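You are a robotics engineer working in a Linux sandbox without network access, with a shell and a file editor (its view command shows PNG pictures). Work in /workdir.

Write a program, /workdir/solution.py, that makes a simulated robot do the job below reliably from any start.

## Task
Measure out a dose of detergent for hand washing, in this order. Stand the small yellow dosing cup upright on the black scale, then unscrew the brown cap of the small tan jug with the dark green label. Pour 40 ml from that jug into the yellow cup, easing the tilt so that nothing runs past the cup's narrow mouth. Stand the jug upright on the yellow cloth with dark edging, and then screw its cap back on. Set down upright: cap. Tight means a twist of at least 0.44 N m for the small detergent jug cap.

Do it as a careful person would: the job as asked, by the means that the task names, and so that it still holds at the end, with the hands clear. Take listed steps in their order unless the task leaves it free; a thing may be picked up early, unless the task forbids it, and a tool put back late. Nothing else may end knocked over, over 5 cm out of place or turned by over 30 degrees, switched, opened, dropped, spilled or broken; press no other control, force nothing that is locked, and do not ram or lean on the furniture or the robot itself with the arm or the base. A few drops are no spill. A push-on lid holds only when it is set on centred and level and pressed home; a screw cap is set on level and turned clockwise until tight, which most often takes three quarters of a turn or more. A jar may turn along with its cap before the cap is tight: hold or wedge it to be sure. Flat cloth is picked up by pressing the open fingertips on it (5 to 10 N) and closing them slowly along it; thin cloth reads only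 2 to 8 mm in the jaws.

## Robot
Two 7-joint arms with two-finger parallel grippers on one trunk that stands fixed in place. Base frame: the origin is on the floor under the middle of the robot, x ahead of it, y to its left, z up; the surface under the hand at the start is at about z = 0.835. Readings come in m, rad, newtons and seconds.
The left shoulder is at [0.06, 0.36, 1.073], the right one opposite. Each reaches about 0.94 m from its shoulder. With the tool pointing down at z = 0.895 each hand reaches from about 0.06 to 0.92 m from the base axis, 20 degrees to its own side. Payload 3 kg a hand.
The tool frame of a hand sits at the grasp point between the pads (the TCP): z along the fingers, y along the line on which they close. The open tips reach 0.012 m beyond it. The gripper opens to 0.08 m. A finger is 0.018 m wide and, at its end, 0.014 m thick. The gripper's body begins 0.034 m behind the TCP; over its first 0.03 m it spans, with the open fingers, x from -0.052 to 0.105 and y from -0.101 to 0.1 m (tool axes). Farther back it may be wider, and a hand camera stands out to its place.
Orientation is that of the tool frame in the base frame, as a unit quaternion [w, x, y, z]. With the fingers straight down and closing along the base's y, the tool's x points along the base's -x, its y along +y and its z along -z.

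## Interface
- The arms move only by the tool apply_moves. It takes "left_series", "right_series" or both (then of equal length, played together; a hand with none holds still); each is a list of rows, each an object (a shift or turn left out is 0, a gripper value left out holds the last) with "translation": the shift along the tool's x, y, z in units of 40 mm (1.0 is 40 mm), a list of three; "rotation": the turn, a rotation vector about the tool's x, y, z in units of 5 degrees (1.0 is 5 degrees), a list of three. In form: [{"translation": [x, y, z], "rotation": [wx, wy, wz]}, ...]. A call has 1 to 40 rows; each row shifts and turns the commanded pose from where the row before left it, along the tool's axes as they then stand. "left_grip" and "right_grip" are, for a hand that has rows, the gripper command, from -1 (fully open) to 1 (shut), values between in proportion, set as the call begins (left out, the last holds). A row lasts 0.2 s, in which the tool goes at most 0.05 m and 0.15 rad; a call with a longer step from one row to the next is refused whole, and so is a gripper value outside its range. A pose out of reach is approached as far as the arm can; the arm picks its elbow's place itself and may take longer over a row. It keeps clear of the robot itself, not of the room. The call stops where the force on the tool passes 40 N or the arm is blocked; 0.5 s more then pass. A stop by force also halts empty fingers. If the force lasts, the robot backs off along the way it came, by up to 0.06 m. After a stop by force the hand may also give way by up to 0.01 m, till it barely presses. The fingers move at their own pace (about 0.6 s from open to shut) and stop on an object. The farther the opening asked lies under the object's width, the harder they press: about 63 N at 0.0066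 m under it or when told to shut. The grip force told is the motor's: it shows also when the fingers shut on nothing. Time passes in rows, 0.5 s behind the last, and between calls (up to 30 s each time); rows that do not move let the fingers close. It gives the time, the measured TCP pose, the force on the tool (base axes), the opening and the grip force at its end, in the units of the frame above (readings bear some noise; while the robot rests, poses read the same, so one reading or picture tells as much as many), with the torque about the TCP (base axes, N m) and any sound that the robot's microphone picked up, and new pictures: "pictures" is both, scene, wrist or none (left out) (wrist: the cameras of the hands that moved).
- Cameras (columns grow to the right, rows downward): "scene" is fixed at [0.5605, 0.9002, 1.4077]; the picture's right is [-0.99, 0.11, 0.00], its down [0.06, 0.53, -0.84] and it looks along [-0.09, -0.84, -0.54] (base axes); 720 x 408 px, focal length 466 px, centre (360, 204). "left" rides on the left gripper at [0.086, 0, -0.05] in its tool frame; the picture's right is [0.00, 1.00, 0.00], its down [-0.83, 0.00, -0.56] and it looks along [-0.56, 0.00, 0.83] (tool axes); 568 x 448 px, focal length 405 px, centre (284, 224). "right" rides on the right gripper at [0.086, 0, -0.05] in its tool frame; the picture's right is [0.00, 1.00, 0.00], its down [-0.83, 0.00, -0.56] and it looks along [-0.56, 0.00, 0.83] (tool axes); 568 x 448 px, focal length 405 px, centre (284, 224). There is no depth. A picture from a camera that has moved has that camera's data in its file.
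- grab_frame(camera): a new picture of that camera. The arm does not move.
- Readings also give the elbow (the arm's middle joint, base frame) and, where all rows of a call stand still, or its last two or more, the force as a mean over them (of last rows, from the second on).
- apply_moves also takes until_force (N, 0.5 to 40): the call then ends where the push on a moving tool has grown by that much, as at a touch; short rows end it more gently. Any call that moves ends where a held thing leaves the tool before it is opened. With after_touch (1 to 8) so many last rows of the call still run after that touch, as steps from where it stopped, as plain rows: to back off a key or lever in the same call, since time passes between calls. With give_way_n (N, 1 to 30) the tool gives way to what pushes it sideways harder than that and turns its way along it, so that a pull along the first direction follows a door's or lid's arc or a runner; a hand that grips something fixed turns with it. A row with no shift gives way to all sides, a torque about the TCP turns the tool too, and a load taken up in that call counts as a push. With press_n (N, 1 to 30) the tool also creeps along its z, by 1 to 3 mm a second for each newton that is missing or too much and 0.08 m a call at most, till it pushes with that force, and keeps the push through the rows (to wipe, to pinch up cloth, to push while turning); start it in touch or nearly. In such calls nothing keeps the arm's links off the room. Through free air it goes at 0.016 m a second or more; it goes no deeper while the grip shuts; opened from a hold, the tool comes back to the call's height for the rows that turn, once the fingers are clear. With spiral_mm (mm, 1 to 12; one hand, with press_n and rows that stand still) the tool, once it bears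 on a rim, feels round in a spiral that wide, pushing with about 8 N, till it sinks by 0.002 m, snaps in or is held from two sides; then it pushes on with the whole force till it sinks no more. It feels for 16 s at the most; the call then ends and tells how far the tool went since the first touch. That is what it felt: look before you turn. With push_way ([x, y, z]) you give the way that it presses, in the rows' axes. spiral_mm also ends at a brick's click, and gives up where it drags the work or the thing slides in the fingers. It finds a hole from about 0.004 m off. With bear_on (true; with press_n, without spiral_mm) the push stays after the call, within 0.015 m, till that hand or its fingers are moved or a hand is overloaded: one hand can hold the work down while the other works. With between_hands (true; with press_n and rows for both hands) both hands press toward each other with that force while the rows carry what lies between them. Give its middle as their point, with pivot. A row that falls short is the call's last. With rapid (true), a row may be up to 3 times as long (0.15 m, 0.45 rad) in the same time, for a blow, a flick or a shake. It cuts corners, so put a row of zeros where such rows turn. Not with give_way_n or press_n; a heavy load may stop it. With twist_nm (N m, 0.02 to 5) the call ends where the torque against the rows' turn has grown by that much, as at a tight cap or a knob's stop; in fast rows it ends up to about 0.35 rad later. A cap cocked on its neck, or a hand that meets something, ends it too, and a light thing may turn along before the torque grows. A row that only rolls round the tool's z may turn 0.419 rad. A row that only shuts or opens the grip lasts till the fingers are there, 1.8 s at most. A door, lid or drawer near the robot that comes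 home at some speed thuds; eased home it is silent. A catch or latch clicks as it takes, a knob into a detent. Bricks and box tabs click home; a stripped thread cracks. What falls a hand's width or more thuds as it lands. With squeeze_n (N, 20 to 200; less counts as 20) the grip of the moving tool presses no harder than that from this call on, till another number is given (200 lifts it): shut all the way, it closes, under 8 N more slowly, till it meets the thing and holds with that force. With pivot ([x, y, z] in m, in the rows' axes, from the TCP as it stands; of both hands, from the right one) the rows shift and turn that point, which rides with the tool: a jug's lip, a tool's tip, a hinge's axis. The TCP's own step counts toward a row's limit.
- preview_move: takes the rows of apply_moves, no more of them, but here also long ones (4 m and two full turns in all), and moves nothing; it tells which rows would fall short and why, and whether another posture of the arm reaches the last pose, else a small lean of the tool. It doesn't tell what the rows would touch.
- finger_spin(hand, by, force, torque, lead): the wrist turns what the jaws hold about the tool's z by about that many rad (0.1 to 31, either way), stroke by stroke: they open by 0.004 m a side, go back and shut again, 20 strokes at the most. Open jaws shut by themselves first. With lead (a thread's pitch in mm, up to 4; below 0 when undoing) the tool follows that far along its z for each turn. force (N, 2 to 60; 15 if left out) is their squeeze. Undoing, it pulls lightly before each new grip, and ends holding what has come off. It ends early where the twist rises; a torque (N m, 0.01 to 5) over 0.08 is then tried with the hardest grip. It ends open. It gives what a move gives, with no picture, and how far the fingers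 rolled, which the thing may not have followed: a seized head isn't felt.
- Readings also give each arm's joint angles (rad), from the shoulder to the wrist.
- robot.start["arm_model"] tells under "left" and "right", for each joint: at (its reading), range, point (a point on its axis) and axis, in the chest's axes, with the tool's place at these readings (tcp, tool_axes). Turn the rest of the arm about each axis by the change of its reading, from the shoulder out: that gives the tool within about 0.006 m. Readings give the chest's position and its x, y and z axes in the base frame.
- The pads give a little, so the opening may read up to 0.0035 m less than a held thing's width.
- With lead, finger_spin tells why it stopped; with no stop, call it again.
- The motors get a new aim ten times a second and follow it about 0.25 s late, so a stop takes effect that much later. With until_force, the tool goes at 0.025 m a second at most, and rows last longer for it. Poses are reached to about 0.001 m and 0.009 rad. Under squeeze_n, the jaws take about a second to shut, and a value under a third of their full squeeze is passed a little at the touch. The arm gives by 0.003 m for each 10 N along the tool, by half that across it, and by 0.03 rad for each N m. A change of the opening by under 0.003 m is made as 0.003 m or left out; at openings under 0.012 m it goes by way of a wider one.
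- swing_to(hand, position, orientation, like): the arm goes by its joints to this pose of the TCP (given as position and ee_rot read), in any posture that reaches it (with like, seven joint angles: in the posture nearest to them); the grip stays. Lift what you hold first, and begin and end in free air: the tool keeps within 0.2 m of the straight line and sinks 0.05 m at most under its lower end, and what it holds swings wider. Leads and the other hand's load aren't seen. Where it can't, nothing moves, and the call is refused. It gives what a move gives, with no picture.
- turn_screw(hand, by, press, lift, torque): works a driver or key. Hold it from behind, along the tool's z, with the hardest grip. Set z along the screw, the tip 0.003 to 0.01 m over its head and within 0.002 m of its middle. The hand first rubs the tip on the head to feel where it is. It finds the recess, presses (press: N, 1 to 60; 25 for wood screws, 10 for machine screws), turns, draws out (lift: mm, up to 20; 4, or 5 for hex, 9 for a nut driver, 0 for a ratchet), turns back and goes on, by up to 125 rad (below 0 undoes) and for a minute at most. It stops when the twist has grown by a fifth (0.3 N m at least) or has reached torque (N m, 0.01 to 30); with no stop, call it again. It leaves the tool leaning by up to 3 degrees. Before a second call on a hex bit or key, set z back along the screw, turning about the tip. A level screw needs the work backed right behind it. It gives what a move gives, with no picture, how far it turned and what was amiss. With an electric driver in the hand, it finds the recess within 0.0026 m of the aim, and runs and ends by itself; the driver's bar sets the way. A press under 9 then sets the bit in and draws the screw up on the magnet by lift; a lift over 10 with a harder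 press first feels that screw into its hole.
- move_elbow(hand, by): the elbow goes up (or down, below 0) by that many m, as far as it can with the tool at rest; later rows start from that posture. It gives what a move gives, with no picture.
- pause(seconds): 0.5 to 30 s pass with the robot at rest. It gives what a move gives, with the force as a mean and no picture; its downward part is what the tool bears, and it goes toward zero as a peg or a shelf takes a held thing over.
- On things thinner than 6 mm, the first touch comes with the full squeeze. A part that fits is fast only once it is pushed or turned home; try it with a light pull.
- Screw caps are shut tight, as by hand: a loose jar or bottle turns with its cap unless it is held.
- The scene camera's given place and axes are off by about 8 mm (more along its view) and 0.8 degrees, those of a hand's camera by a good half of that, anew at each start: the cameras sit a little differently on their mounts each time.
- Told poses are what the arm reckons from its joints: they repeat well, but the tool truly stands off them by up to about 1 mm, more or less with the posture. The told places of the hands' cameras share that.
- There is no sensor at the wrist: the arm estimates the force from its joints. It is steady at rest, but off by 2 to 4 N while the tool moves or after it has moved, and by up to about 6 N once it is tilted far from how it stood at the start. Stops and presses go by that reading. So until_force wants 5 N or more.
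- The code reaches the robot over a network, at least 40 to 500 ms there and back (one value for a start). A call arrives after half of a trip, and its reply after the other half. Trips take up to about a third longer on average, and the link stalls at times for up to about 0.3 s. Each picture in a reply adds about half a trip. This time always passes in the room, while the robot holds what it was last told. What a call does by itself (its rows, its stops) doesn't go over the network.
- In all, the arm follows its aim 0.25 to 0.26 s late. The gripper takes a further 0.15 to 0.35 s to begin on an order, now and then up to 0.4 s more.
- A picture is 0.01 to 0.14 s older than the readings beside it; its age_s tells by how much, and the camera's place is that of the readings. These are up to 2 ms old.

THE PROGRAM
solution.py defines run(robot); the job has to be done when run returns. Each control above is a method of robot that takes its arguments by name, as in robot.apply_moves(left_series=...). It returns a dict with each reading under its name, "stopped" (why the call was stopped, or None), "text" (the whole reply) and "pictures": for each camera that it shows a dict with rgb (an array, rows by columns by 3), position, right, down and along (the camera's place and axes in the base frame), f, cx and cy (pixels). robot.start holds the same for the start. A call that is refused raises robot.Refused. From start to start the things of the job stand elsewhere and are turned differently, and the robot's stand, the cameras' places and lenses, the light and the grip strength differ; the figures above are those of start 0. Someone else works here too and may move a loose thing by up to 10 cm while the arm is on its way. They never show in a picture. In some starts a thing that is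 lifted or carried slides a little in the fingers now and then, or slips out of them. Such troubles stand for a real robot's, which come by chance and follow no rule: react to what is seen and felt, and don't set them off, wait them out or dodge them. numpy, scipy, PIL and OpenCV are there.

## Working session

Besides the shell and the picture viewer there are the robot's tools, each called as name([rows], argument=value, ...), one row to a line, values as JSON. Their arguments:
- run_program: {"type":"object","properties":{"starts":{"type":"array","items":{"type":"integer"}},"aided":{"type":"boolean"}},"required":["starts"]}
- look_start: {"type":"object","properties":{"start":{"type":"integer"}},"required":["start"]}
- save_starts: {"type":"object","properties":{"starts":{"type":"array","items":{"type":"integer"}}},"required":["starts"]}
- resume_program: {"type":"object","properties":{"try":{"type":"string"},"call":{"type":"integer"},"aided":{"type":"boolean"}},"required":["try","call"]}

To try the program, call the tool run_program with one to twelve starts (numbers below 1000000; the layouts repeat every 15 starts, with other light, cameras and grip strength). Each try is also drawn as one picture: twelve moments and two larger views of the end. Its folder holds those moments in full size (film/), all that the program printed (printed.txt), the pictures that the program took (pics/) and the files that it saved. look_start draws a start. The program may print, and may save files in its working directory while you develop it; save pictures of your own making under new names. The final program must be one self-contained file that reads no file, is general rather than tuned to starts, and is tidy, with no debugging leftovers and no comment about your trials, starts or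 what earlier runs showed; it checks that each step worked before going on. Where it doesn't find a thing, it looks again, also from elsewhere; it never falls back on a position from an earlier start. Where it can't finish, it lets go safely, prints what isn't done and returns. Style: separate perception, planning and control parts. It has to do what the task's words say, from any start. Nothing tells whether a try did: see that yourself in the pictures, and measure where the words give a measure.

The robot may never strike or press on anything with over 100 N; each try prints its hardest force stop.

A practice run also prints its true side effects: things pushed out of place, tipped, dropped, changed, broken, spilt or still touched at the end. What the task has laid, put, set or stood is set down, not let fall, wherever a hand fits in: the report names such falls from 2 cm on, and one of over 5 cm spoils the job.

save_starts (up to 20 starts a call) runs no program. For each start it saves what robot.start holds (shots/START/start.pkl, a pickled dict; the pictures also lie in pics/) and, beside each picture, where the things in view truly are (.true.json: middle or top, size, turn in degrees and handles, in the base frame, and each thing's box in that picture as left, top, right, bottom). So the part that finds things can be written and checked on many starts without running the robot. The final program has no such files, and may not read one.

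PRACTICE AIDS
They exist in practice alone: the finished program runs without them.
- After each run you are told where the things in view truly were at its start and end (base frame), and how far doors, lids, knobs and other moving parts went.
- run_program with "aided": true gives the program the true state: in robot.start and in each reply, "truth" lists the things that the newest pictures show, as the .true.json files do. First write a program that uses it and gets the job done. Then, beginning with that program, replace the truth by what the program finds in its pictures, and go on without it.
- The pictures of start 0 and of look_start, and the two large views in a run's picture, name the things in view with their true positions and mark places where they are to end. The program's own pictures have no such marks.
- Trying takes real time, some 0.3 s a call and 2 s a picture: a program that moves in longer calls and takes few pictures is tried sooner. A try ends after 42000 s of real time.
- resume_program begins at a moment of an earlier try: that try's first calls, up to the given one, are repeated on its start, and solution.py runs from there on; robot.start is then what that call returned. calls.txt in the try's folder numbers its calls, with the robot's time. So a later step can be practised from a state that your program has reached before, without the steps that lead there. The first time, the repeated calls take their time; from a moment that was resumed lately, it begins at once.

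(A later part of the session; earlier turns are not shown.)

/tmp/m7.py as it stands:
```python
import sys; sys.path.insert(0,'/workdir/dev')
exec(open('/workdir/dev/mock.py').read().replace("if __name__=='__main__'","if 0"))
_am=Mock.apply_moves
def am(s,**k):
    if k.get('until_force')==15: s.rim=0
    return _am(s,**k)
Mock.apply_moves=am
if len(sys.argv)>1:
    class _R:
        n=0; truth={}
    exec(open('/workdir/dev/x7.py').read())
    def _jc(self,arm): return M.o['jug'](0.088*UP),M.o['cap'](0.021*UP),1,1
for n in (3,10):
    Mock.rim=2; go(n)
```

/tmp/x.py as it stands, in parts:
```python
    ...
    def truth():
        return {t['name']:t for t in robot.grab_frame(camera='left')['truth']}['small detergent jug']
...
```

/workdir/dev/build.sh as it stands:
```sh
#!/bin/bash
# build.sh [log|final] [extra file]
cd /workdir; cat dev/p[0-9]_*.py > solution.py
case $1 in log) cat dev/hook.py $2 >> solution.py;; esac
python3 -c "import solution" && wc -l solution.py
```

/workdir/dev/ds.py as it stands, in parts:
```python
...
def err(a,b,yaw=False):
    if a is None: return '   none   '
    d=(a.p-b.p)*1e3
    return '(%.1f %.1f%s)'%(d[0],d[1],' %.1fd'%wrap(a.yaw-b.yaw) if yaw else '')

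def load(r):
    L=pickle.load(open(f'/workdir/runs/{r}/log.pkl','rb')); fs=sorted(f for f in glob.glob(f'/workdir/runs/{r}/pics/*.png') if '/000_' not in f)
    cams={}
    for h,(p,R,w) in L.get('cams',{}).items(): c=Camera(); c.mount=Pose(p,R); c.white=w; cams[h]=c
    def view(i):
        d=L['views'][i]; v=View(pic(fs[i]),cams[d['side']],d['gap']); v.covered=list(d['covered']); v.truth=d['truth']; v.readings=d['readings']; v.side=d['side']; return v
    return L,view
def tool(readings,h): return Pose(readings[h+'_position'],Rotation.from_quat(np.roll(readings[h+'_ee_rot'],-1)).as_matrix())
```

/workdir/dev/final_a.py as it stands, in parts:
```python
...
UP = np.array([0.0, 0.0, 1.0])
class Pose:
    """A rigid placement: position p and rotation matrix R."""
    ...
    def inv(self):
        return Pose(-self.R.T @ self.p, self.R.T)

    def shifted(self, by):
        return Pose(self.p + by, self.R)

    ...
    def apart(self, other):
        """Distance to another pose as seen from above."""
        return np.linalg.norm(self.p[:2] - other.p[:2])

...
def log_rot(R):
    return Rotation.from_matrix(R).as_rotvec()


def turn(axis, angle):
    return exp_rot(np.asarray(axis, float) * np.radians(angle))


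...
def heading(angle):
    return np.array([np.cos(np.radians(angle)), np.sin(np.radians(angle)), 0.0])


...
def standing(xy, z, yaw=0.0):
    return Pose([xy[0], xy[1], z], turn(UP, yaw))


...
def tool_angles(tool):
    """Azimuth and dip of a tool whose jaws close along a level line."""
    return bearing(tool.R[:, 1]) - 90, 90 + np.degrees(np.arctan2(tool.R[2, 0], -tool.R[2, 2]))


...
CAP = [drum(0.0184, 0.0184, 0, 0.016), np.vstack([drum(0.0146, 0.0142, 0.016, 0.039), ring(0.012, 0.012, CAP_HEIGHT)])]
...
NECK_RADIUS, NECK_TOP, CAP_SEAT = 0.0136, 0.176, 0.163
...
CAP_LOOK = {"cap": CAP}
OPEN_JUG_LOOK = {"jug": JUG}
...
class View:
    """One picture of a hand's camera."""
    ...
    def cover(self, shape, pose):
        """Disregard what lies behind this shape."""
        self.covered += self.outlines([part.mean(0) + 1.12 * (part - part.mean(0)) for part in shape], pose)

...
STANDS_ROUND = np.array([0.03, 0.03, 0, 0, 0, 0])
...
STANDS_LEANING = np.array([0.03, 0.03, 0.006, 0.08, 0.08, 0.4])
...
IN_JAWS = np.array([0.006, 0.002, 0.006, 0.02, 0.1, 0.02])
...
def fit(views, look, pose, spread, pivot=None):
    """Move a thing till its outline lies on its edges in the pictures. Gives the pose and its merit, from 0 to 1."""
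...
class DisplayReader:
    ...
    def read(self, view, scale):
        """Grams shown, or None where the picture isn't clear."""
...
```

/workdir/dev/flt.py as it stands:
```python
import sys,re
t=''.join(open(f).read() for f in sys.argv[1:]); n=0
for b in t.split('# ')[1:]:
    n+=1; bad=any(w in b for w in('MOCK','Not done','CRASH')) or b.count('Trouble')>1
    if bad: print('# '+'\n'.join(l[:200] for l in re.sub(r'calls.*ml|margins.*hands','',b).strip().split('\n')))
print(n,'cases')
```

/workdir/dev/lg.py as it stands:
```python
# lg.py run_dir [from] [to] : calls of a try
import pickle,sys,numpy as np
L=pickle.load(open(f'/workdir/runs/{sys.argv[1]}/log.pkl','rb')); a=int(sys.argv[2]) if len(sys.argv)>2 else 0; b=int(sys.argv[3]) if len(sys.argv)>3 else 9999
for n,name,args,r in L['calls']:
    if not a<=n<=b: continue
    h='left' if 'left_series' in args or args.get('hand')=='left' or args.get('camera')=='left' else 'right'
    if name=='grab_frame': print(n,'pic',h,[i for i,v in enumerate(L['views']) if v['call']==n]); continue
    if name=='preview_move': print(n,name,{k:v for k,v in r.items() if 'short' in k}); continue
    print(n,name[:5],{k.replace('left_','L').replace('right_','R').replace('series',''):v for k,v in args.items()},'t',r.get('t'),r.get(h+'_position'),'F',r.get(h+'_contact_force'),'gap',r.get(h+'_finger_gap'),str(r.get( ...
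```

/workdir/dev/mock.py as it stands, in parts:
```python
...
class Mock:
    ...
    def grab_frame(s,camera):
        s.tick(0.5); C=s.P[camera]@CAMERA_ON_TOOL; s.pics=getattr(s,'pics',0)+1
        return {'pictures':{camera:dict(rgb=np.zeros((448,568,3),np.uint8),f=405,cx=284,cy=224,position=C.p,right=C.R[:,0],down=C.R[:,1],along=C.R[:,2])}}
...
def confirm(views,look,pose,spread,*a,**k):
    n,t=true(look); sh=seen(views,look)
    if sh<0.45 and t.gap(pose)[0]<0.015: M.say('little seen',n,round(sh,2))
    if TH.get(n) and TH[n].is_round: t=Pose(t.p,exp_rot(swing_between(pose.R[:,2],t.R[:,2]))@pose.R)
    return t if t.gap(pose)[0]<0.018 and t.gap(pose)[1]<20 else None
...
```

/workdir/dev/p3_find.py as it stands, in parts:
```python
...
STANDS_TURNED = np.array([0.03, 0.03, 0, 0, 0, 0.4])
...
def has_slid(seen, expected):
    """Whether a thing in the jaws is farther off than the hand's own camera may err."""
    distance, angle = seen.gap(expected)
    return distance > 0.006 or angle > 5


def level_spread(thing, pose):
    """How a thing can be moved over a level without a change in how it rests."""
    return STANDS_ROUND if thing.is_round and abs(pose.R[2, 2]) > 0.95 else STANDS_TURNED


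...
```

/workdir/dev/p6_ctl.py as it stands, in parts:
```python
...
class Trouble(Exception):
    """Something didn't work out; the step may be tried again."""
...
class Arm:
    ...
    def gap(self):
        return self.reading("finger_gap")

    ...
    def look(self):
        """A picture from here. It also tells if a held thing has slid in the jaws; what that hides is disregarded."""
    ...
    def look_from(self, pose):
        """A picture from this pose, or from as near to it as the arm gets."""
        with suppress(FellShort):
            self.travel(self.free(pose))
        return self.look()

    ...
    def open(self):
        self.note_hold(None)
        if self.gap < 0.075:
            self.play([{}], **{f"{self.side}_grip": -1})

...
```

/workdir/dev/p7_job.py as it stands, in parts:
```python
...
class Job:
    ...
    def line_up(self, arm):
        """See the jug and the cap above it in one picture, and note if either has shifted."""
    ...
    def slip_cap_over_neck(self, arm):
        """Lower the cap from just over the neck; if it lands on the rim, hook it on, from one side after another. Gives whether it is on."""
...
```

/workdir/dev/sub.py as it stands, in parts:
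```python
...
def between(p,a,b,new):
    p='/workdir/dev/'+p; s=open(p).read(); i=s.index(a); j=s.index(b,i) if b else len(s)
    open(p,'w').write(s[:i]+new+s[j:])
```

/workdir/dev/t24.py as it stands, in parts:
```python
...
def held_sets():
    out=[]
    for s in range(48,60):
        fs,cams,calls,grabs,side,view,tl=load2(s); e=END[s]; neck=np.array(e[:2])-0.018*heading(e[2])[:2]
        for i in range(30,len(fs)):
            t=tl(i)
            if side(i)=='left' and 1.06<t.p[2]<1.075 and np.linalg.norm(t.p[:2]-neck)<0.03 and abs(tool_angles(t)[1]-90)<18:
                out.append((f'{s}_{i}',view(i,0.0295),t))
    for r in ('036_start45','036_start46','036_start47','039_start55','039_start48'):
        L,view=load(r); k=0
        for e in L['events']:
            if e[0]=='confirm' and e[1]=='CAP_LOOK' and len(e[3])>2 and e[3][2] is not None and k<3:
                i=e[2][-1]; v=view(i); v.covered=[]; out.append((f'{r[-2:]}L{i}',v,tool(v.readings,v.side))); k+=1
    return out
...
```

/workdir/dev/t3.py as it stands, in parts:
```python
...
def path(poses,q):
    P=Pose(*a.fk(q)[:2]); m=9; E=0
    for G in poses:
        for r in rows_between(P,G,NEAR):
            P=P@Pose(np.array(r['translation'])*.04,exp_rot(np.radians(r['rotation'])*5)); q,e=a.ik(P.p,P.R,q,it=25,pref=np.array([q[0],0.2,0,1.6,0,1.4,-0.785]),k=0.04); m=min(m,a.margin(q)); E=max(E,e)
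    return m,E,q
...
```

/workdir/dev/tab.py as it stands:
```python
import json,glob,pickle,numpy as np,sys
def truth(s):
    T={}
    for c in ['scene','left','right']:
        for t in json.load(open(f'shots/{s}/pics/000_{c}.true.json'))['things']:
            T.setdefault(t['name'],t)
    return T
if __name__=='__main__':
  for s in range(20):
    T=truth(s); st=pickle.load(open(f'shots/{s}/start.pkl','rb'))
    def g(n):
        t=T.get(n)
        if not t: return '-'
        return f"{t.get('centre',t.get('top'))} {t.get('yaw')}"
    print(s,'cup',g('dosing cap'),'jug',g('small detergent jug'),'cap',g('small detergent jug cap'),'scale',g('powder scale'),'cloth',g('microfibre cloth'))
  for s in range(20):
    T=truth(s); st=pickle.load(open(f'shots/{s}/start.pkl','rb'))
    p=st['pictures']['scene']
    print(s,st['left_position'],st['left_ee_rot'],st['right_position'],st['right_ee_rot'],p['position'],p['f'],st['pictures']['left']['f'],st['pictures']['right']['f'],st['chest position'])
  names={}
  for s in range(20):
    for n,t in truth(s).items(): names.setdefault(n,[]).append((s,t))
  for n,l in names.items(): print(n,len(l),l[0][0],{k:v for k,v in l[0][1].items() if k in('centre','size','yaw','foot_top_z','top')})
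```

```bash
cd /workdir; cat > dev/t25.py <<'E'
import sys; sys.argv=sys.argv[:1]
exec(open('/workdir/dev/t24.py').read())
S=held_sets(); L,view=load('039_start48')
for i in range(37,52,2): v=view(i); S.append((f'48L{i}',v,tool(v.readings,'left')))
for name,v,t in S:
    if name[:3] not in('53_','58_','48L','55L'): continue
    cap0=Pose(t.p-0.032*UP); out=[]
    if name=='48L34': keep=t.inv()@cap0
    if name[:3]=='48L': cap0=t@keep
    def rep(P,m): return '%s %5.1f m%.2f'%((t.R.T@(P.p-cap0.p)*1e3).round(1),np.degrees(t.R.T@log_rot(P.R@cap0.R.T))[1],m)
    v.covered=[]; out.append(rep(*fit([v],CAP_LOOK,cap0,IN_JAWS,t)))
    v.cover(CAP[1:],cap0); out.append(rep(*fit([v],CAP_LOOK,cap0,IN_JAWS,t))); out.append(rep(*fit([v],CAP_LOOK,cap0,STANDS_ROUND)))
    print(name,np.round(tool_angles(t)),' | '.join('%-34s'%o for o in out))
E
python3 dev/t25.py; python3 dev/lg.py 039_start55 91 135 | cut -c1-200
```

```text
53_106 [ 15. 101.] [ 0.8 -0.2 -0.2]  -0.5 m0.98       | [ 0.8 -0.2 -0.2]  -0.5 m0.98       | [ 0.6 -0.2  0.1]   0.0 m0.98      
53_117 [-45.  89.] [ 0.7  0.3 -0.8]   0.0 m0.87       | [ 0.7  0.3 -0.8]   0.0 m0.83       | [0.1 0.4 0. ]   0.0 m0.84         
58_102 [15. 86.] [-0.4 -0.1 -0.8]  -5.3 m0.97       | [-0.4 -0.1 -0.8]  -5.3 m0.94       | [ 0.  -0.1 -0. ]   0.0 m0.86      
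58_140 [-60.  89.] [1.6 0.5 0.1]  -1.6 m0.89          | [1.6 0.5 0.1]  -1.6 m0.87          | [ 2.1  0.5 -0. ]   0.0 m0.86      
55L29 [-120.   89.] [-0.7 -0.3  0.6]  -1.0 m0.77       | [-1.  -0.3  1. ]  -1.3 m0.86       | [-0.1 -0.3 -0. ]   0.0 m0.81      
55L30 [-120.   89.] [-0.7  0.   0.8]  -1.8 m0.75       | [-1.2  0.   1.7]  -2.4 m0.80       | [0.1 0.1 0. ]   0.0 m0.77         
55L31 [-120.   89.] [-1.4 -0.9  0.7]  -2.1 m0.74       | [-1.4 -0.9  0.7]  -1.8 m0.81       | [-0.8 -0.8  0. ]   0.0 m0.85      
48L34 [-90.  78.] [-1.3 -0.3  4.6]  11.4 m0.57       | [ 0.9 -0.4 -2.9]   0.7 m0.88       | [-1.5 -0.4  0.3]   0.0 m0.77      
48L35 [-90.  65.] [-0.9 -0.4  4. ]  11.0 m0.67       | [ 1.  -0.7 -2.8]   1.5 m0.93       | [-1.8 -0.7  0.8]   0.0 m0.69      
48L36 [-90.  65.] [-0.8 -0.2  3.8]  11.4 m0.65       | [ 1.  -0.6 -2.9]   1.7 m0.92       | [-1.9 -0.6  0.9]   0.0 m0.65      
48L37 [-90.  65.] [-0.6 -0.6  3.8]  11.8 m0.60       | [ 1.3 -0.7 -2.7]   2.3 m0.94       | [-1.6 -0.7  0.8]   0.0 m0.70      
48L39 [-90.  60.] [ 4.4 -0.9 -4.4]   9.8 m0.88       | [ 4.  -0.9 -5.1]   6.5 m0.82       | [-2.1 -1.5  1.2]   0.0 m0.52      
48L41 [-90.  60.] [ 2.9 -0.7  0.3]  14.1 m0.66       | [ 4.2 -0.7 -4.6]   6.9 m0.89       | [-1.3 -0.8  0.8]   0.0 m0.50      
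48L43 [-91.  60.] [ 4.3 -0.7 -3.8]  10.0 m0.84       | [ 4.  -0.8 -4.3]   8.0 m0.94       | [-1.6 -0.8  1. ]   0.0 m0.50      
48L45 [-91.  60.] [ 3.  -0.8  0.1]  14.0 m0.64       | [ 4.2 -0.8 -4.3]   8.0 m0.95       | [-1.4 -0.8  0.8]   0.0 m0.54      
48L47 [-90.  60.] [ 4.3 -0.7 -4.3]   8.3 m0.89       | [ 4.3 -0.7 -4.6]   7.7 m0.91       | [-1.3 -0.9  0.8]   0.0 m0.56      
48L49 [-90.  60.] [ 4.4 -0.9 -4.6]   9.8 m0.89       | [ 4.1 -0.9 -5. ]   7.9 m0.88       | [-2.3 -1.5  1.3]   0.0 m0.47      
48L51 [-90.  60.] [ 2.8 -1.  -0. ]  13.1 m0.67       | [ 4.8 -1.  -4.8]   8.5 m0.91       | [-1.3 -1.8  0.8]   0.0 m0.49      
91 pic left [26]
92 apply {'L': 15} t 203.6 [0.6031, 0.1915, 0.977] F [-0.8, 0.5, 0.6] gap 0.0797  
93 pic left [27]
94 apply {'L': 4} t 205.2 [0.6044, 0.1924, 0.907] F [-1.1, -0.2, 0.5] gap 0.0797  
95 pic left [28]
96 apply {'L': 1} t 206.1 [0.6048, 0.1925, 0.9035] F [0.0, 0.9, 0.8] gap 0.0797  
97 apply {'L': 10, 'until_force': 8} t 208.7 [0.6046, 0.1921, 0.8667] F [-1.4, 1.4, -0.3] gap 0.0797  
98 apply {'L': 1, 'Lgrip': 1, 'squeeze_n': 20} t 213.3 [0.6046, 0.1921, 0.8668] F [-1.4, 1.7, -0.2] gap 0.0295  
99 apply {'L': 20} t 217.9 [0.5324, 0.0857, 1.0681] F [-0.1, 0.9, 1.0] gap 0.0295  
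100 pic left [29]
101 apply {'L': 1} t 218.9 [0.5335, 0.0858, 1.0673] F [-0.3, 0.7, 0.3] gap 0.0295  
102 pic left [30]
103 apply {'L': 1} t 219.8 [0.5334, 0.0846, 1.0613] F [0.0, 1.5, 2.0] gap 0.0295  
104 apply {'L': 11, 'until_force': 6} t 221.4 [0.5338, 0.0839, 1.0545] F [0.0, 0.9, 4.7] gap 0.0295 stopped in row 5 (left hand): the force on the tool changed by as much 
105 apply {'L': 9, 'until_force': 6} t 222.6 [0.5343, 0.0841, 1.0542] F [-0.4, 0.9, 3.9] gap 0.0295 stopped in row 3 (left hand): the force on the tool changed by as much 
106 apply {'L': 24, 'until_force': 15} t 227.9 [0.5335, 0.0845, 1.0529] F [-1.0, 1.1, 9.1] gap 0.0295  
107 apply {'L': 9, 'until_force': 6} t 229.1 [0.5331, 0.0847, 1.0535] F [-1.9, 0.4, 3.4] gap 0.0295 stopped in row 3 (left hand): the force on the tool changed by as much 
108 apply {'L': 9, 'until_force': 6} t 230.2 [0.5336, 0.0853, 1.0536] F [-0.7, 0.7, 5.7] gap 0.0295 stopped in row 3 (left hand): the force on the tool changed by as much 
109 apply {'L': 24, 'until_force': 15} t 235.5 [0.5325, 0.0844, 1.0485] F [0.0, 1.1, -0.2] gap 0.0295  
110 apply {'L': 8, 'until_force': 6} t 236.9 [0.5334, 0.0845, 1.0444] F [-0.3, 0.0, 2.6] gap 0.0295 stopped in row 4 (left hand): the force on the tool changed by as much 
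111 apply {'L': 1} t 237.7 [0.5335, 0.0845, 1.061] F [0.7, 0.3, -0.2] gap 0.0297  
112 apply {'L': 1} t 238.5 [0.5329, 0.0854, 1.0678] F [0.2, 0.9, 1.2] gap 0.0295  
113 pic left [31]
114 apply {'L': 23, 'until_force': 15} t 243.8 [0.5328, 0.0819, 1.0484] F [-1.4, 0.6, -0.5] gap 0.0295  
115 apply {'L': 8, 'until_force': 6} t 245.2 [0.5332, 0.0817, 1.0439] F [-0.9, 2.4, 4.2] gap 0.0295 stopped in row 4 (left hand): the force on the tool changed by as much 
116 apply {'L': 1} t 246.0 [0.5335, 0.0818, 1.0612] F [-1.4, 0.6, 1.1] gap 0.0295  
117 apply {'L': 1} t 246.8 [0.5326, 0.0816, 1.0669] F [-0.2, 0.0, -0.3] gap 0.0295  
118 pic left [32]
119 apply {'L': 23, 'until_force': 15} t 252.1 [0.5314, 0.0775, 1.0489] F [-1.9, 0.6, 0.1] gap 0.0295  
120 apply {'L': 8, 'until_force': 6} t 253.6 [0.5319, 0.0775, 1.0429] F [-0.4, 1.7, 4.2] gap 0.0295 stopped in row 4 (left hand): the force on the tool changed by as much 
121 apply {'L': 1} t 254.6 [0.5317, 0.0774, 1.0602] F [0.2, 0.3, 0.2] gap 0.0295  
122 apply {'L': 1} t 255.4 [0.5305, 0.0778, 1.068] F [0.1, -0.1, 0.2] gap 0.0295  
123 pic left [33]
124 apply {'L': 26, 'until_force': 15} t 261.3 [0.5348, 0.0834, 1.0477] F [-0.1, 0.6, 1.0] gap 0.0295  
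125 apply {'L': 8, 'until_force': 6} t 262.7 [0.5349, 0.0834, 1.0428] F [0.0, 0.7, 3.8] gap 0.0295 stopped in row 4 (left hand): the force on the tool changed by as much 
126 apply {'L': 1} t 263.5 [0.5342, 0.0834, 1.0605] F [-1.5, 0.7, 0.7] gap 0.0295  
127 apply {'L': 1} t 264.3 [0.5344, 0.0836, 1.0671] F [-1.7, 0.4, 0.5] gap 0.0295  
128 pic left [34]
129 apply {'L': 23, 'until_force': 15} t 269.6 [0.5345, 0.0797, 1.0481] F [-1.0, 1.2, -0.1] gap 0.0295  
130 apply {'L': 8, 'until_force': 6} t 271.0 [0.5346, 0.0803, 1.0429] F [-0.6, 1.5, 1.0] gap 0.0295 stopped in row 4 (left hand): the force on the tool changed by as much 
131 apply {'L': 1} t 271.9 [0.5354, 0.0798, 1.0619] F [-0.3, 0.3, 0.3] gap 0.0295  
132 apply {'L': 1} t 272.7 [0.5339, 0.0802, 1.0673] F [-0.9, 0.1, -0.7] gap 0.0295  
133 pic left [35]
134 apply {'L': 23, 'until_force': 15} t 278.1 [0.5298, 0.0782, 1.048] F [-1.3, 0.5, -0.4] gap 0.0295  
135 apply {'L': 8, 'until_force': 6} t 279.4 [0.5299, 0.0789, 1.0426] F [-0.6, 1.9, 3.8] gap 0.0293 stopped in row 4 (left hand): the force on the tool changed by as much 
```

```bash
cd /workdir; grep -n "has_slid\|\.look()\|look_from" dev/p*.py; cat dev/sub.py; grep -n "def apart" -A4 dev/p0_geo.py; grep -n "def on_axis" -A8 dev/p5_plan.py; grep -n "def rows_between" -A22 dev/p5_plan.py
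```

```text
dev/p3_find.py:116:def has_slid(seen, expected):
dev/p6_ctl.py:122:            if seen and has_slid(seen, self.held.pose):
dev/p6_ctl.py:127:    def look_from(self, pose):
dev/p6_ctl.py:131:        return self.look()
dev/p7_job.py:54:            views = [arm.look_from(pose) for pose in looks_around(arm.side, place)]
dev/p7_job.py:94:                if not self.recognise([arm.look()], thing):
dev/p7_job.py:105:        views = [arm.look_from(pose) for pose in looks_at_neck(arm.side, jug.pose)]
dev/p7_job.py:253:            if self.reader.read(self.right.look(), self.scale.pose) is not None:
dev/p7_job.py:262:            view = self.right.look()
dev/p7_job.py:288:            view = self.right.look()
dev/p7_job.py:342:        view = arm.look()
dev/p7_job.py:399:            own = [arm.look_from(camera_at(*spot)) for spot in OVERVIEW[arm.side]]
def sub(p,pairs):
    p='/workdir/dev/'+p; s=open(p).read()
    for a,b in pairs:
        assert a in s,(p,a)
        s=s.replace(a,b)
    open(p,'w').write(s)
def between(p,a,b,new):
    p='/workdir/dev/'+p; s=open(p).read(); i=s.index(a); j=s.index(b,i) if b else len(s)
    open(p,'w').write(s[:i]+new+s[j:])
50:    def apart(self, other):
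51-        """Distance to another pose as seen from above."""
52-        return np.linalg.norm(self.p[:2] - other.p[:2])
53-
54-    @property
188:def on_axis(pose, height, azimuth, held=Pose(R=tool_axes(0))):
189-    """Tool pose that puts the TCP, or the foot of what is held, on a thing's axis and in line with it."""
190-    R = exp_rot(swing_between(tool_axes(azimuth) @ held.R[:, 2], pose.R[:, 2])) @ tool_axes(azimuth)
191-    return Pose(pose(height * UP) - R @ held.p, R)
192-
193-
194-def righting_dip(thing, in_hand):
195-    """The dip at which a held thing stands as near upright as the counter lets the hand go, and the lean that is left."""
196-    ups = np.array([tool_axes(0, dip)[2] for dip in range(180)])
360:def rows_between(start, goal, pace, roll_near=0.0):
361-    """Rows for apply_moves along a straight line."""
362-    swing, roll = swing_and_roll(start, goal, roll_near)
363-    count = max(np.linalg.norm(goal.p - start.p) / pace.step, np.degrees(np.hypot(np.linalg.norm(swing), roll)) / pace.angle, 1)
364-    shares = eased(np.linspace(0, 1, int(np.ceil(1.5 * count)) + 1)) if pace.eased else np.linspace(0, 1, int(np.ceil(count)) + 1)
365-    poses = poses_between(start, goal, shares, roll_near)
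366-    steps = [a.inv() @ b for a, b in zip(poses, poses[1:])]
367-    return [{"translation": (s.p / 0.04).tolist(), "rotation": (np.degrees(log_rot(s.R)) / 5).tolist()} for s in steps]
368-
369-
370-# ---------------------------------------------------------------------------- how far to tilt
371-
372-class Dosing:
373-    """Chooses the jug's tilts from the weights read so far, in grams.
374-
375-    Most of the dose runs in as a thin stream. The rest is added by dips, which end by themselves. So is what follows a
376-    stall, since a stream that has stalled may come again with a gush.
377-    """
378-
379-    FIRST_TILT, LAST_TILT, EASE_BACK, STALL = 50.0, 100.0, 5.0, 1.6
380-    BY_DIPS = 6  # grams
381-
382-    def __init__(self, dose, empty):
```

```bash
cd /workdir; python3 - <<'E'
import sys; sys.path.insert(0,'dev')
from sub import *
between('p6_ctl.py','    def look(self):','    def look_from(','''    def look(self):
        return View(self.robot.grab_frame(camera=self.side)["pictures"][self.side], self.camera, self.gap)

''')
between('p3_find.py','def has_slid(','def level_spread(','''def has_shifted(seen, expected):
    """Whether a thing near the jaws is farther off than the hand's own camera may err."""
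    distance, angle = seen.gap(expected)
    return seen.apart(expected) > 0.0035 or distance > 0.006 or angle > 6


''')
between('p7_job.py','    def line_up(self, arm):','    def slip_cap_over_neck(','''    def line_up(self, arm):
        """See the cap and the jug under it in one picture, and note if either has shifted. The cap's glossy crown is disregarded."""
        view, cap, jug = arm.look(), self.cap, self.jug
        view.cover(CAP[1:], cap.pose)
        seen = confirm([view], CAP_LOOK, cap.pose, IN_JAWS, arm.pose)
        if seen and has_shifted(seen, cap.pose):
            cap.pose = seen
        view.cover(CAP, cap.pose)
        seen = confirm([view], OPEN_JUG_LOOK, jug.pose, STANDS_TURNED)
        if seen is None:
            jug.located = False
            raise Trouble("the jug isn't seen under the cap")
        if has_shifted(seen, jug.pose):
            jug.pose = seen

''')
E
dev/build.sh final; timeout 250 python3 /tmp/m7.py 2>&1 | tail; timeout 300 python3 dev/mock.py 0 5 9 2>&1 | tail; python3 dev/v1.py 039_start55 29 40 44 47; python3 - <<'E'
exec(open('/workdir/dev/ds.py').read())
L,view=load('039_start55')
for e in L['events']:
    if e[0]=='confirm' and e[2][-1]>=46 and e[2][-1]<=48: print(e[1],e[2],e[3][0][0],Pose(*e[3][0]).yaw,e[4] and e[4][0], L['views'][e[2][-1]]['truth'].get('small detergent jug'))
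E
```

```text
1867 solution.py
== start 3 ()
   end t 435 calls 178 pics 126 ml 38.9 cap tight margins {'left': 0.54, 'right': 0.45} hands 0.024 jug-cloth [-0.015 -0.001  0.012] cup [-0.  0.  0.] 0
== start 10 ()
   end t 433 calls 178 pics 126 ml 38.9 cap tight margins {'left': 0.43, 'right': 0.45} hands 0.024 jug-cloth [-0.015 -0.001  0.012] cup [0. 0. 0.] 0
== start 0 ()
   end t 448 calls 184 pics 128 ml 38.9 cap tight margins {'left': 0.42, 'right': 0.43} hands 0.024 jug-cloth [-0.015 -0.001  0.012] cup [-0.  0.  0.] 0
== start 5 ()
   end t 428 calls 175 pics 126 ml 38.9 cap tight margins {'left': 0.44, 'right': 0.45} hands 0.024 jug-cloth [-0.015 -0.001  0.012] cup [0. 0. 0.] 0
== start 9 ()
   end t 426 calls 175 pics 126 ml 38.9 cap tight margins {'left': 0.2, 'right': 0.45} hands 0.024 jug-cloth [-0.015 -0.001  0.012] cup [0. 0. 0.] 0
29 left ['cap_onto_jug', 'set_cap_on_neck', 'line_up'] {'nt jug': ([0.54, 0.064, 0.936], 1), 'ug cap': ([0.532, 0.085, 1.057], 1)}
40 left ['set_cap_on_neck', '_trials', '_jc'] {'nt jug': ([0.537, 0.058, 0.935], 1), 'ug cap': ([0.525, 0.077, 1.06], 1)}
44 left ['set_cap_on_neck', '_trials', '_jc'] {'nt jug': ([0.54, 0.054, 0.935], 1), 'ug cap': ([0.536, 0.071, 1.06], 0)}
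47 left ['set_cap_on_neck', '_trials', 'line_up'] {'nt jug': ([0.541, 0.05, 0.935], 1), 'ug cap': ([0.535, 0.073, 1.059], 1)}
CAP_LOOK [46] [0.52919343 0.06657872 1.03400029] 0.10386449902423636 [0.52962138 0.06846302 1.03654775] {'name': 'small detergent jug', 'centre': [0.541, 0.051, 0.936], 'size': [0.117, 0.062, 0.176], 'yaw': -65.0, 'tilt': 1, 'foot_top_z': [0.847, 1.024], 'handles': [[0.561, 0.006, 0.936]]}
CAP_LOOK [47] [0.53567057 0.07309142 1.03500137] 0.2609855527321958 [0.53524812 0.07407147 1.0375764 ] {'name': 'small detergent jug', 'centre': [0.541, 0.05, 0.935], 'size': [0.117, 0.062, 0.176], 'yaw': -65.0, 'tilt': 1, 'foot_top_z': [0.846, 1.024], 'handles': [[0.561, 0.006, 0.935]]}
OPEN_JUG_LOOK [47] [0.53691434 0.07057438 0.84760792] -70.7267645333773 None {'name': 'small detergent jug', 'centre': [0.541, 0.05, 0.935], 'size': [0.117, 0.062, 0.176], 'yaw': -65.0, 'tilt': 1, 'foot_top_z': [0.846, 1.024], 'handles': [[0.561, 0.006, 0.935]]}
```

View /workdir/view/a.png

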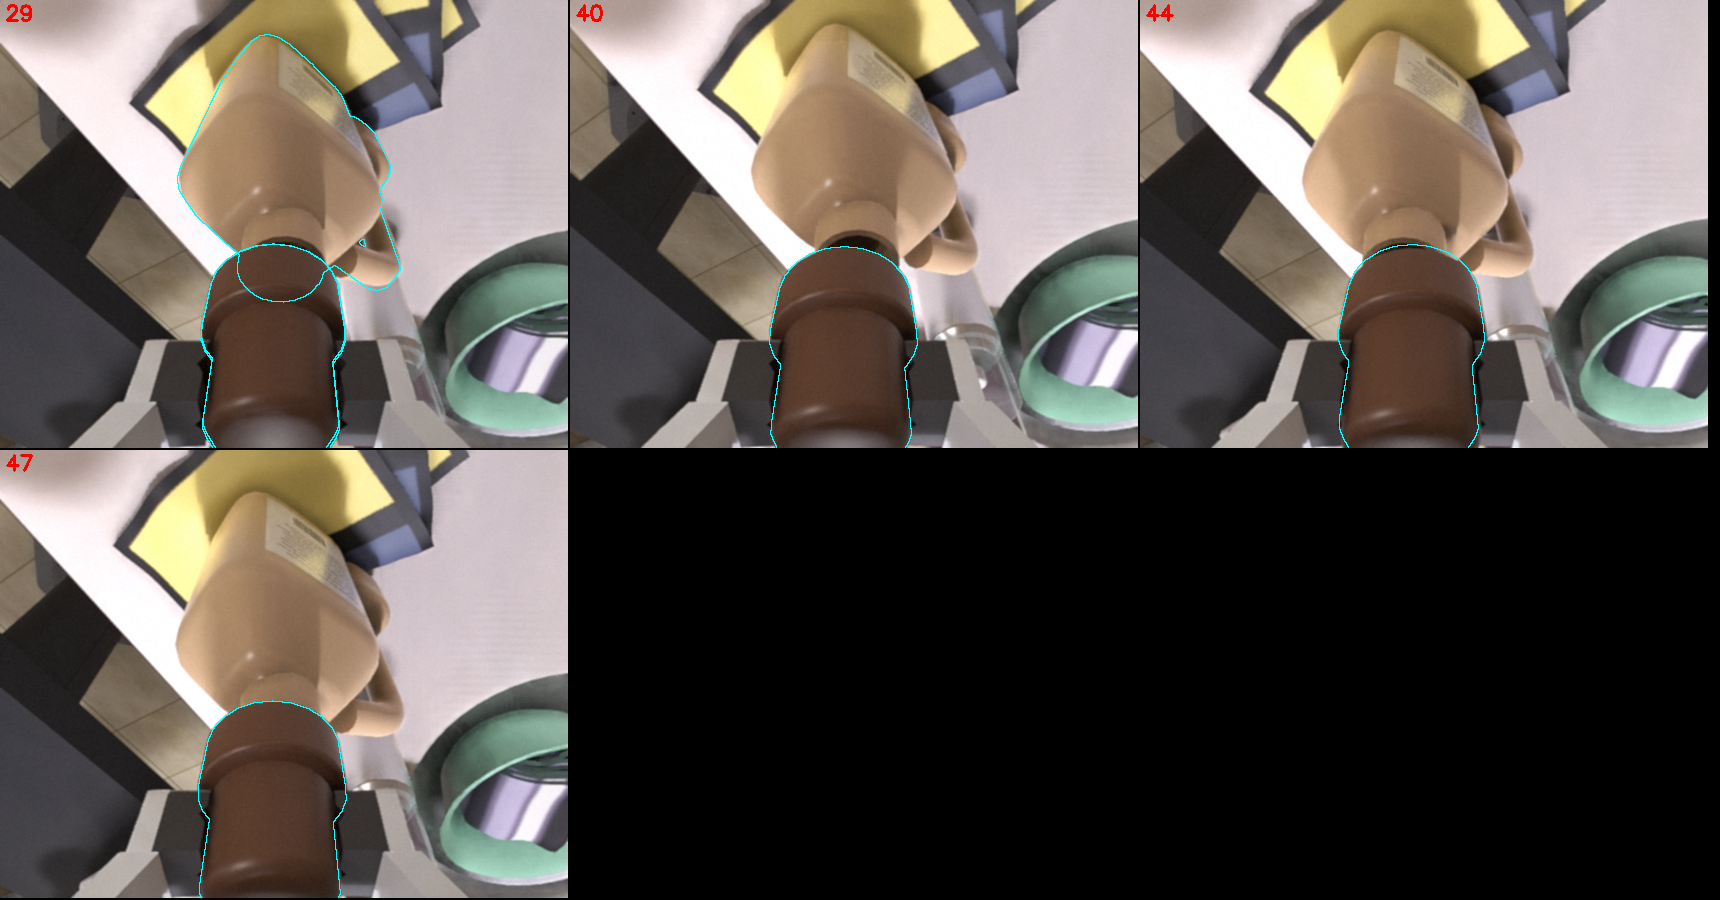

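```bash
cd /workdir; cat > dev/t26.py <<'E'
exec(open('/workdir/dev/ds.py').read())
TR=[('own',0,0),('hook',0,0),('hook',4,0),('hook',-4,0),('hook',0,3),('hook',0,-3),('hook',3,3),('hook',-3,-3),('hook',-3,3),('hook',3,-3),('side',3,0),('side',-3,3),('line',0,0),('hook',0,4.5),('hook',0,-4.5),('hook',6,0),('hook',-6,0)]
L,view=load('039_start55'); calls={c[0]:c for c in L['calls']}
for k,i in enumerate(range(30,47)):
    v=view(i); T=v.truth['small detergent jug']; t=tool(v.readings,'left'); Rz=turn(UP,tool_angles(t)[0])
    n=np.array(T['centre'])-0.018*heading(T['yaw'])+[-.0008,.0012,0]; j0=standing(n,0.8475,T['yaw'])
    j,m=fit([v],OPEN_JUG_LOOK,j0,STANDS_LEANING); neck=j(NECK_TOP*UP)
    c=L['views'][i]['call']; end=calls[c+1][3]; te=tool(end,'left')
    print(i,TR[k],'neck fit - n',(Rz.T@(neck-n)*1e3)[:2].round(1),'lean',(Rz.T@j.R[:,2]*57.3)[:2].round(1),round(m,2),'| hook end - neck',(Rz.T@(te.p-neck)*1e3).round(1),'F',(Rz.T@end['left_contact_force']).round(1),(end['stopped'] or '')[:20])
E
python3 dev/t26.py
```

```text
30 ('own', 0, 0) neck fit - n [ 0.2 -1.5] lean [-1.2 -1.3] 0.74 | hook end - neck [-2.5  0.5 40.7] F [-1.3 -0.7  2. ] 
31 ('hook', 0, 0) neck fit - n [-0.  -1.7] lean [-0.9 -1.1] 0.72 | hook end - neck [-1.   1.9 26.9] F [ 0.2 -1.5 -0.5] 
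32 ('hook', 4, 0) neck fit - n [ 0.8 -2.4] lean [-1.1 -1.8] 0.72 | hook end - neck [ 1.5  3.4 29.1] F [ 0.4 -1.9  0.1] 
33 ('hook', -4, 0) neck fit - n [ 1.  -0.1] lean [-0.3 -0.4] 0.69 | hook end - neck [-6.   1.9 25.9] F [-0.5 -0.4  1. ] 
34 ('hook', 0, 3) neck fit - n [ 1.5 -1.9] lean [-1.1 -1.9] 0.68 | hook end - neck [-2.9  5.1 27.6] F [-0.5 -1.5 -0.1] 
35 ('hook', 0, -3) neck fit - n [ 1.6 -1.5] lean [-0.1 -1.5] 0.68 | hook end - neck [-2.1  0.1 29.1] F [ 0.2 -1.4 -0.4] 
36 ('hook', 3, 3) neck fit - n [ 2.8 -2.6] lean [-0.1 -2.1] 0.65 | hook end - neck [-1.4  6.4 28.4] F [-1.4 -2.2  0.9] 
37 ('hook', -3, -3) neck fit - n [ 2.7 -2.4] lean [ 0.2 -1.7] 0.72 | hook end - neck [-5.7  0.4 31.3] F [-1.5 -0.3  6.3] 
38 ('hook', -3, 3) neck fit - n [ 1.5 -2.7] lean [-0.4 -2.3] 0.62 | hook end - neck [-5.4  7.3 32.3] F [ 0.5 -2.5  7. ] 
39 ('hook', 3, -3) neck fit - n [ 2.5 -2.1] lean [-0.  -1.8] 0.69 | hook end - neck [-1.3  0.2 32.8] F [-0.4 -0.7  6.8] 
40 ('side', 3, 0) neck fit - n [ 2.9 -3.2] lean [ 0.1 -2.5] 0.63 | hook end - neck [ 0.4  3.  32.6] F [-0.4 -1.1  5.8] 
41 ('side', -3, 3) neck fit - n [ 2.7 -1.2] lean [ 0.6 -1.2] 0.64 | hook end - neck [-6.   4.4 31.1] F [-0.3 -0.9  7. ] 
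42 ('line', 0, 0) neck fit - n [ 2.8 -2.5] lean [-0.1 -2.1] 0.66 | hook end - neck [-5.8  2.5 41.9] F [ 0.  -0.7  1. ] 
43 ('hook', 0, 4.5) neck fit - n [ 3.6 -2.2] lean [-0.1 -2.1] 0.59 | hook end - neck [-3.9  7.6 32.4] F [-0.5 -0.7  5.6] 
44 ('hook', 0, -4.5) neck fit - n [ 2.3 -1.2] lean [ 0.3 -0.8] 0.7 | hook end - neck [-2.6 -2.3 30.9] F [-0.6 -1.2  5.5] 
45 ('hook', 6, 0) neck fit - n [ 3.  -2.2] lean [-0.3 -2.2] 0.58 | hook end - neck [ 2.6  2.7 29.9] F [-0.2 -0.1 -0.2] 
46 ('hook', -6, 0) neck fit - n [ 2.4 -1.4] lean [-0.1 -1.2] 0.64 | hook end - neck [-7.6  1.9 32.2] F [-0.8 -2.1  5.1] 
```

```bash
cd /workdir; dev/build.sh final; cp solution.py dev/final_b.py; timeout 550 python3 dev/m5.py 0 8 2>&1 | python3 dev/flt.py 2>&1 | tail -12
```

```text
1867 solution.py
0 cases
```

```bash
cd /workdir; cat dev/flt.py; timeout 550 python3 dev/m5.py 0 6 > /tmp/f.txt 2>&1; tail -30 /tmp/f.txt | cut -c1-200
```

```text
import sys,re
t=''.join(open(f).read() for f in sys.argv[1:]); n=0
for b in t.split('# ')[1:]:
    n+=1; bad=any(w in b for w in('MOCK','Not done','CRASH')) or b.count('Trouble')>1
    if bad: print('# '+'\n'.join(l[:200] for l in re.sub(r'calls.*ml|margins.*hands','',b).strip().split('\n')))
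print(n,'cases')
# 0 == start 2 [('move', 'jug', 23, (0.011, 0.003))]
   EVENT move jug [0.49 0.2  0.84] ['locate:72', 'seek:61', 'search:54']
   end t 432 calls 175 pics 126 ml 38.9 cap tight margins {'left': 0.2, 'right': 0.46} hands 0.024 jug-cloth [-0.015 -0.001  0.012] cup [0. 0. 0.] 0
# 1 == start 3 [('slip', 'cap', 113, 180, (0.117, 0.15), 184)]
   end t 428 calls 175 pics 126 ml 38.9 cap tight margins {'left': 0.54, 'right': 0.45} hands 0.024 jug-cloth [-0.015 -0.001  0.012] cup [-0.  0.  0.] 0
# 2 == start 5 [('move', 'cup', 13, (0.007, -0.017))]
   EVENT move cup [0.6  0.29 0.84] ['stand:173', 'fetch:153', 'close_in:93']
   end t 446 calls 181 pics 131 ml 38.9 cap tight margins {'left': 0.44, 'right': 0.45} hands 0.024 jug-cloth [-0.015 -0.001  0.012] cup [-0.  0.  0.] 0
# 3 == start 0 [('move', 'cup', 12, (0.02, -0.059))]
   EVENT move cup [0.59 0.21 0.84] ['stand:173', 'fetch:153', 'close_in:93']
   end t 462 calls 189 pics 132 ml 38.9 cap tight margins {'left': 0.42, 'right': 0.43} hands 0.024 jug-cloth [-0.015 -0.001  0.012] cup [0. 0. 0.] 0
# 4 == start 6 [('move', 'cloth', 71, (0.017, -0.003))]
   EVENT move cloth [ 0.57 -0.02  0.84] ['pour_dose:308', 'pour_stream:287', 'tilt_to:240']
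   end t 429 calls 175 pics 126 ml 38.9 cap tight margins {'left': 0.42, 'right': 0.43} hands 0.024 jug-cloth [-0.015 -0.001  0.012] cup [0. 0. 0.] 0
# 5 == start 12 [('slip', 'jug', 5, 0)]
   EVENT slip jug [0.48 0.19 0.84] 0 ['unscrew:421', 'hold_jug:212', 'bring_jug_to:193']
Trouble: the jug slipped out of the left hand
   end t 452 calls 186 pics 131 ml 38.9 cap tight margins {'left': 0.32, 'right': 0.45} hands 0.024 jug-cloth [-0.015 -0.001  0.012] cup [0. 0. 0.] 0
```

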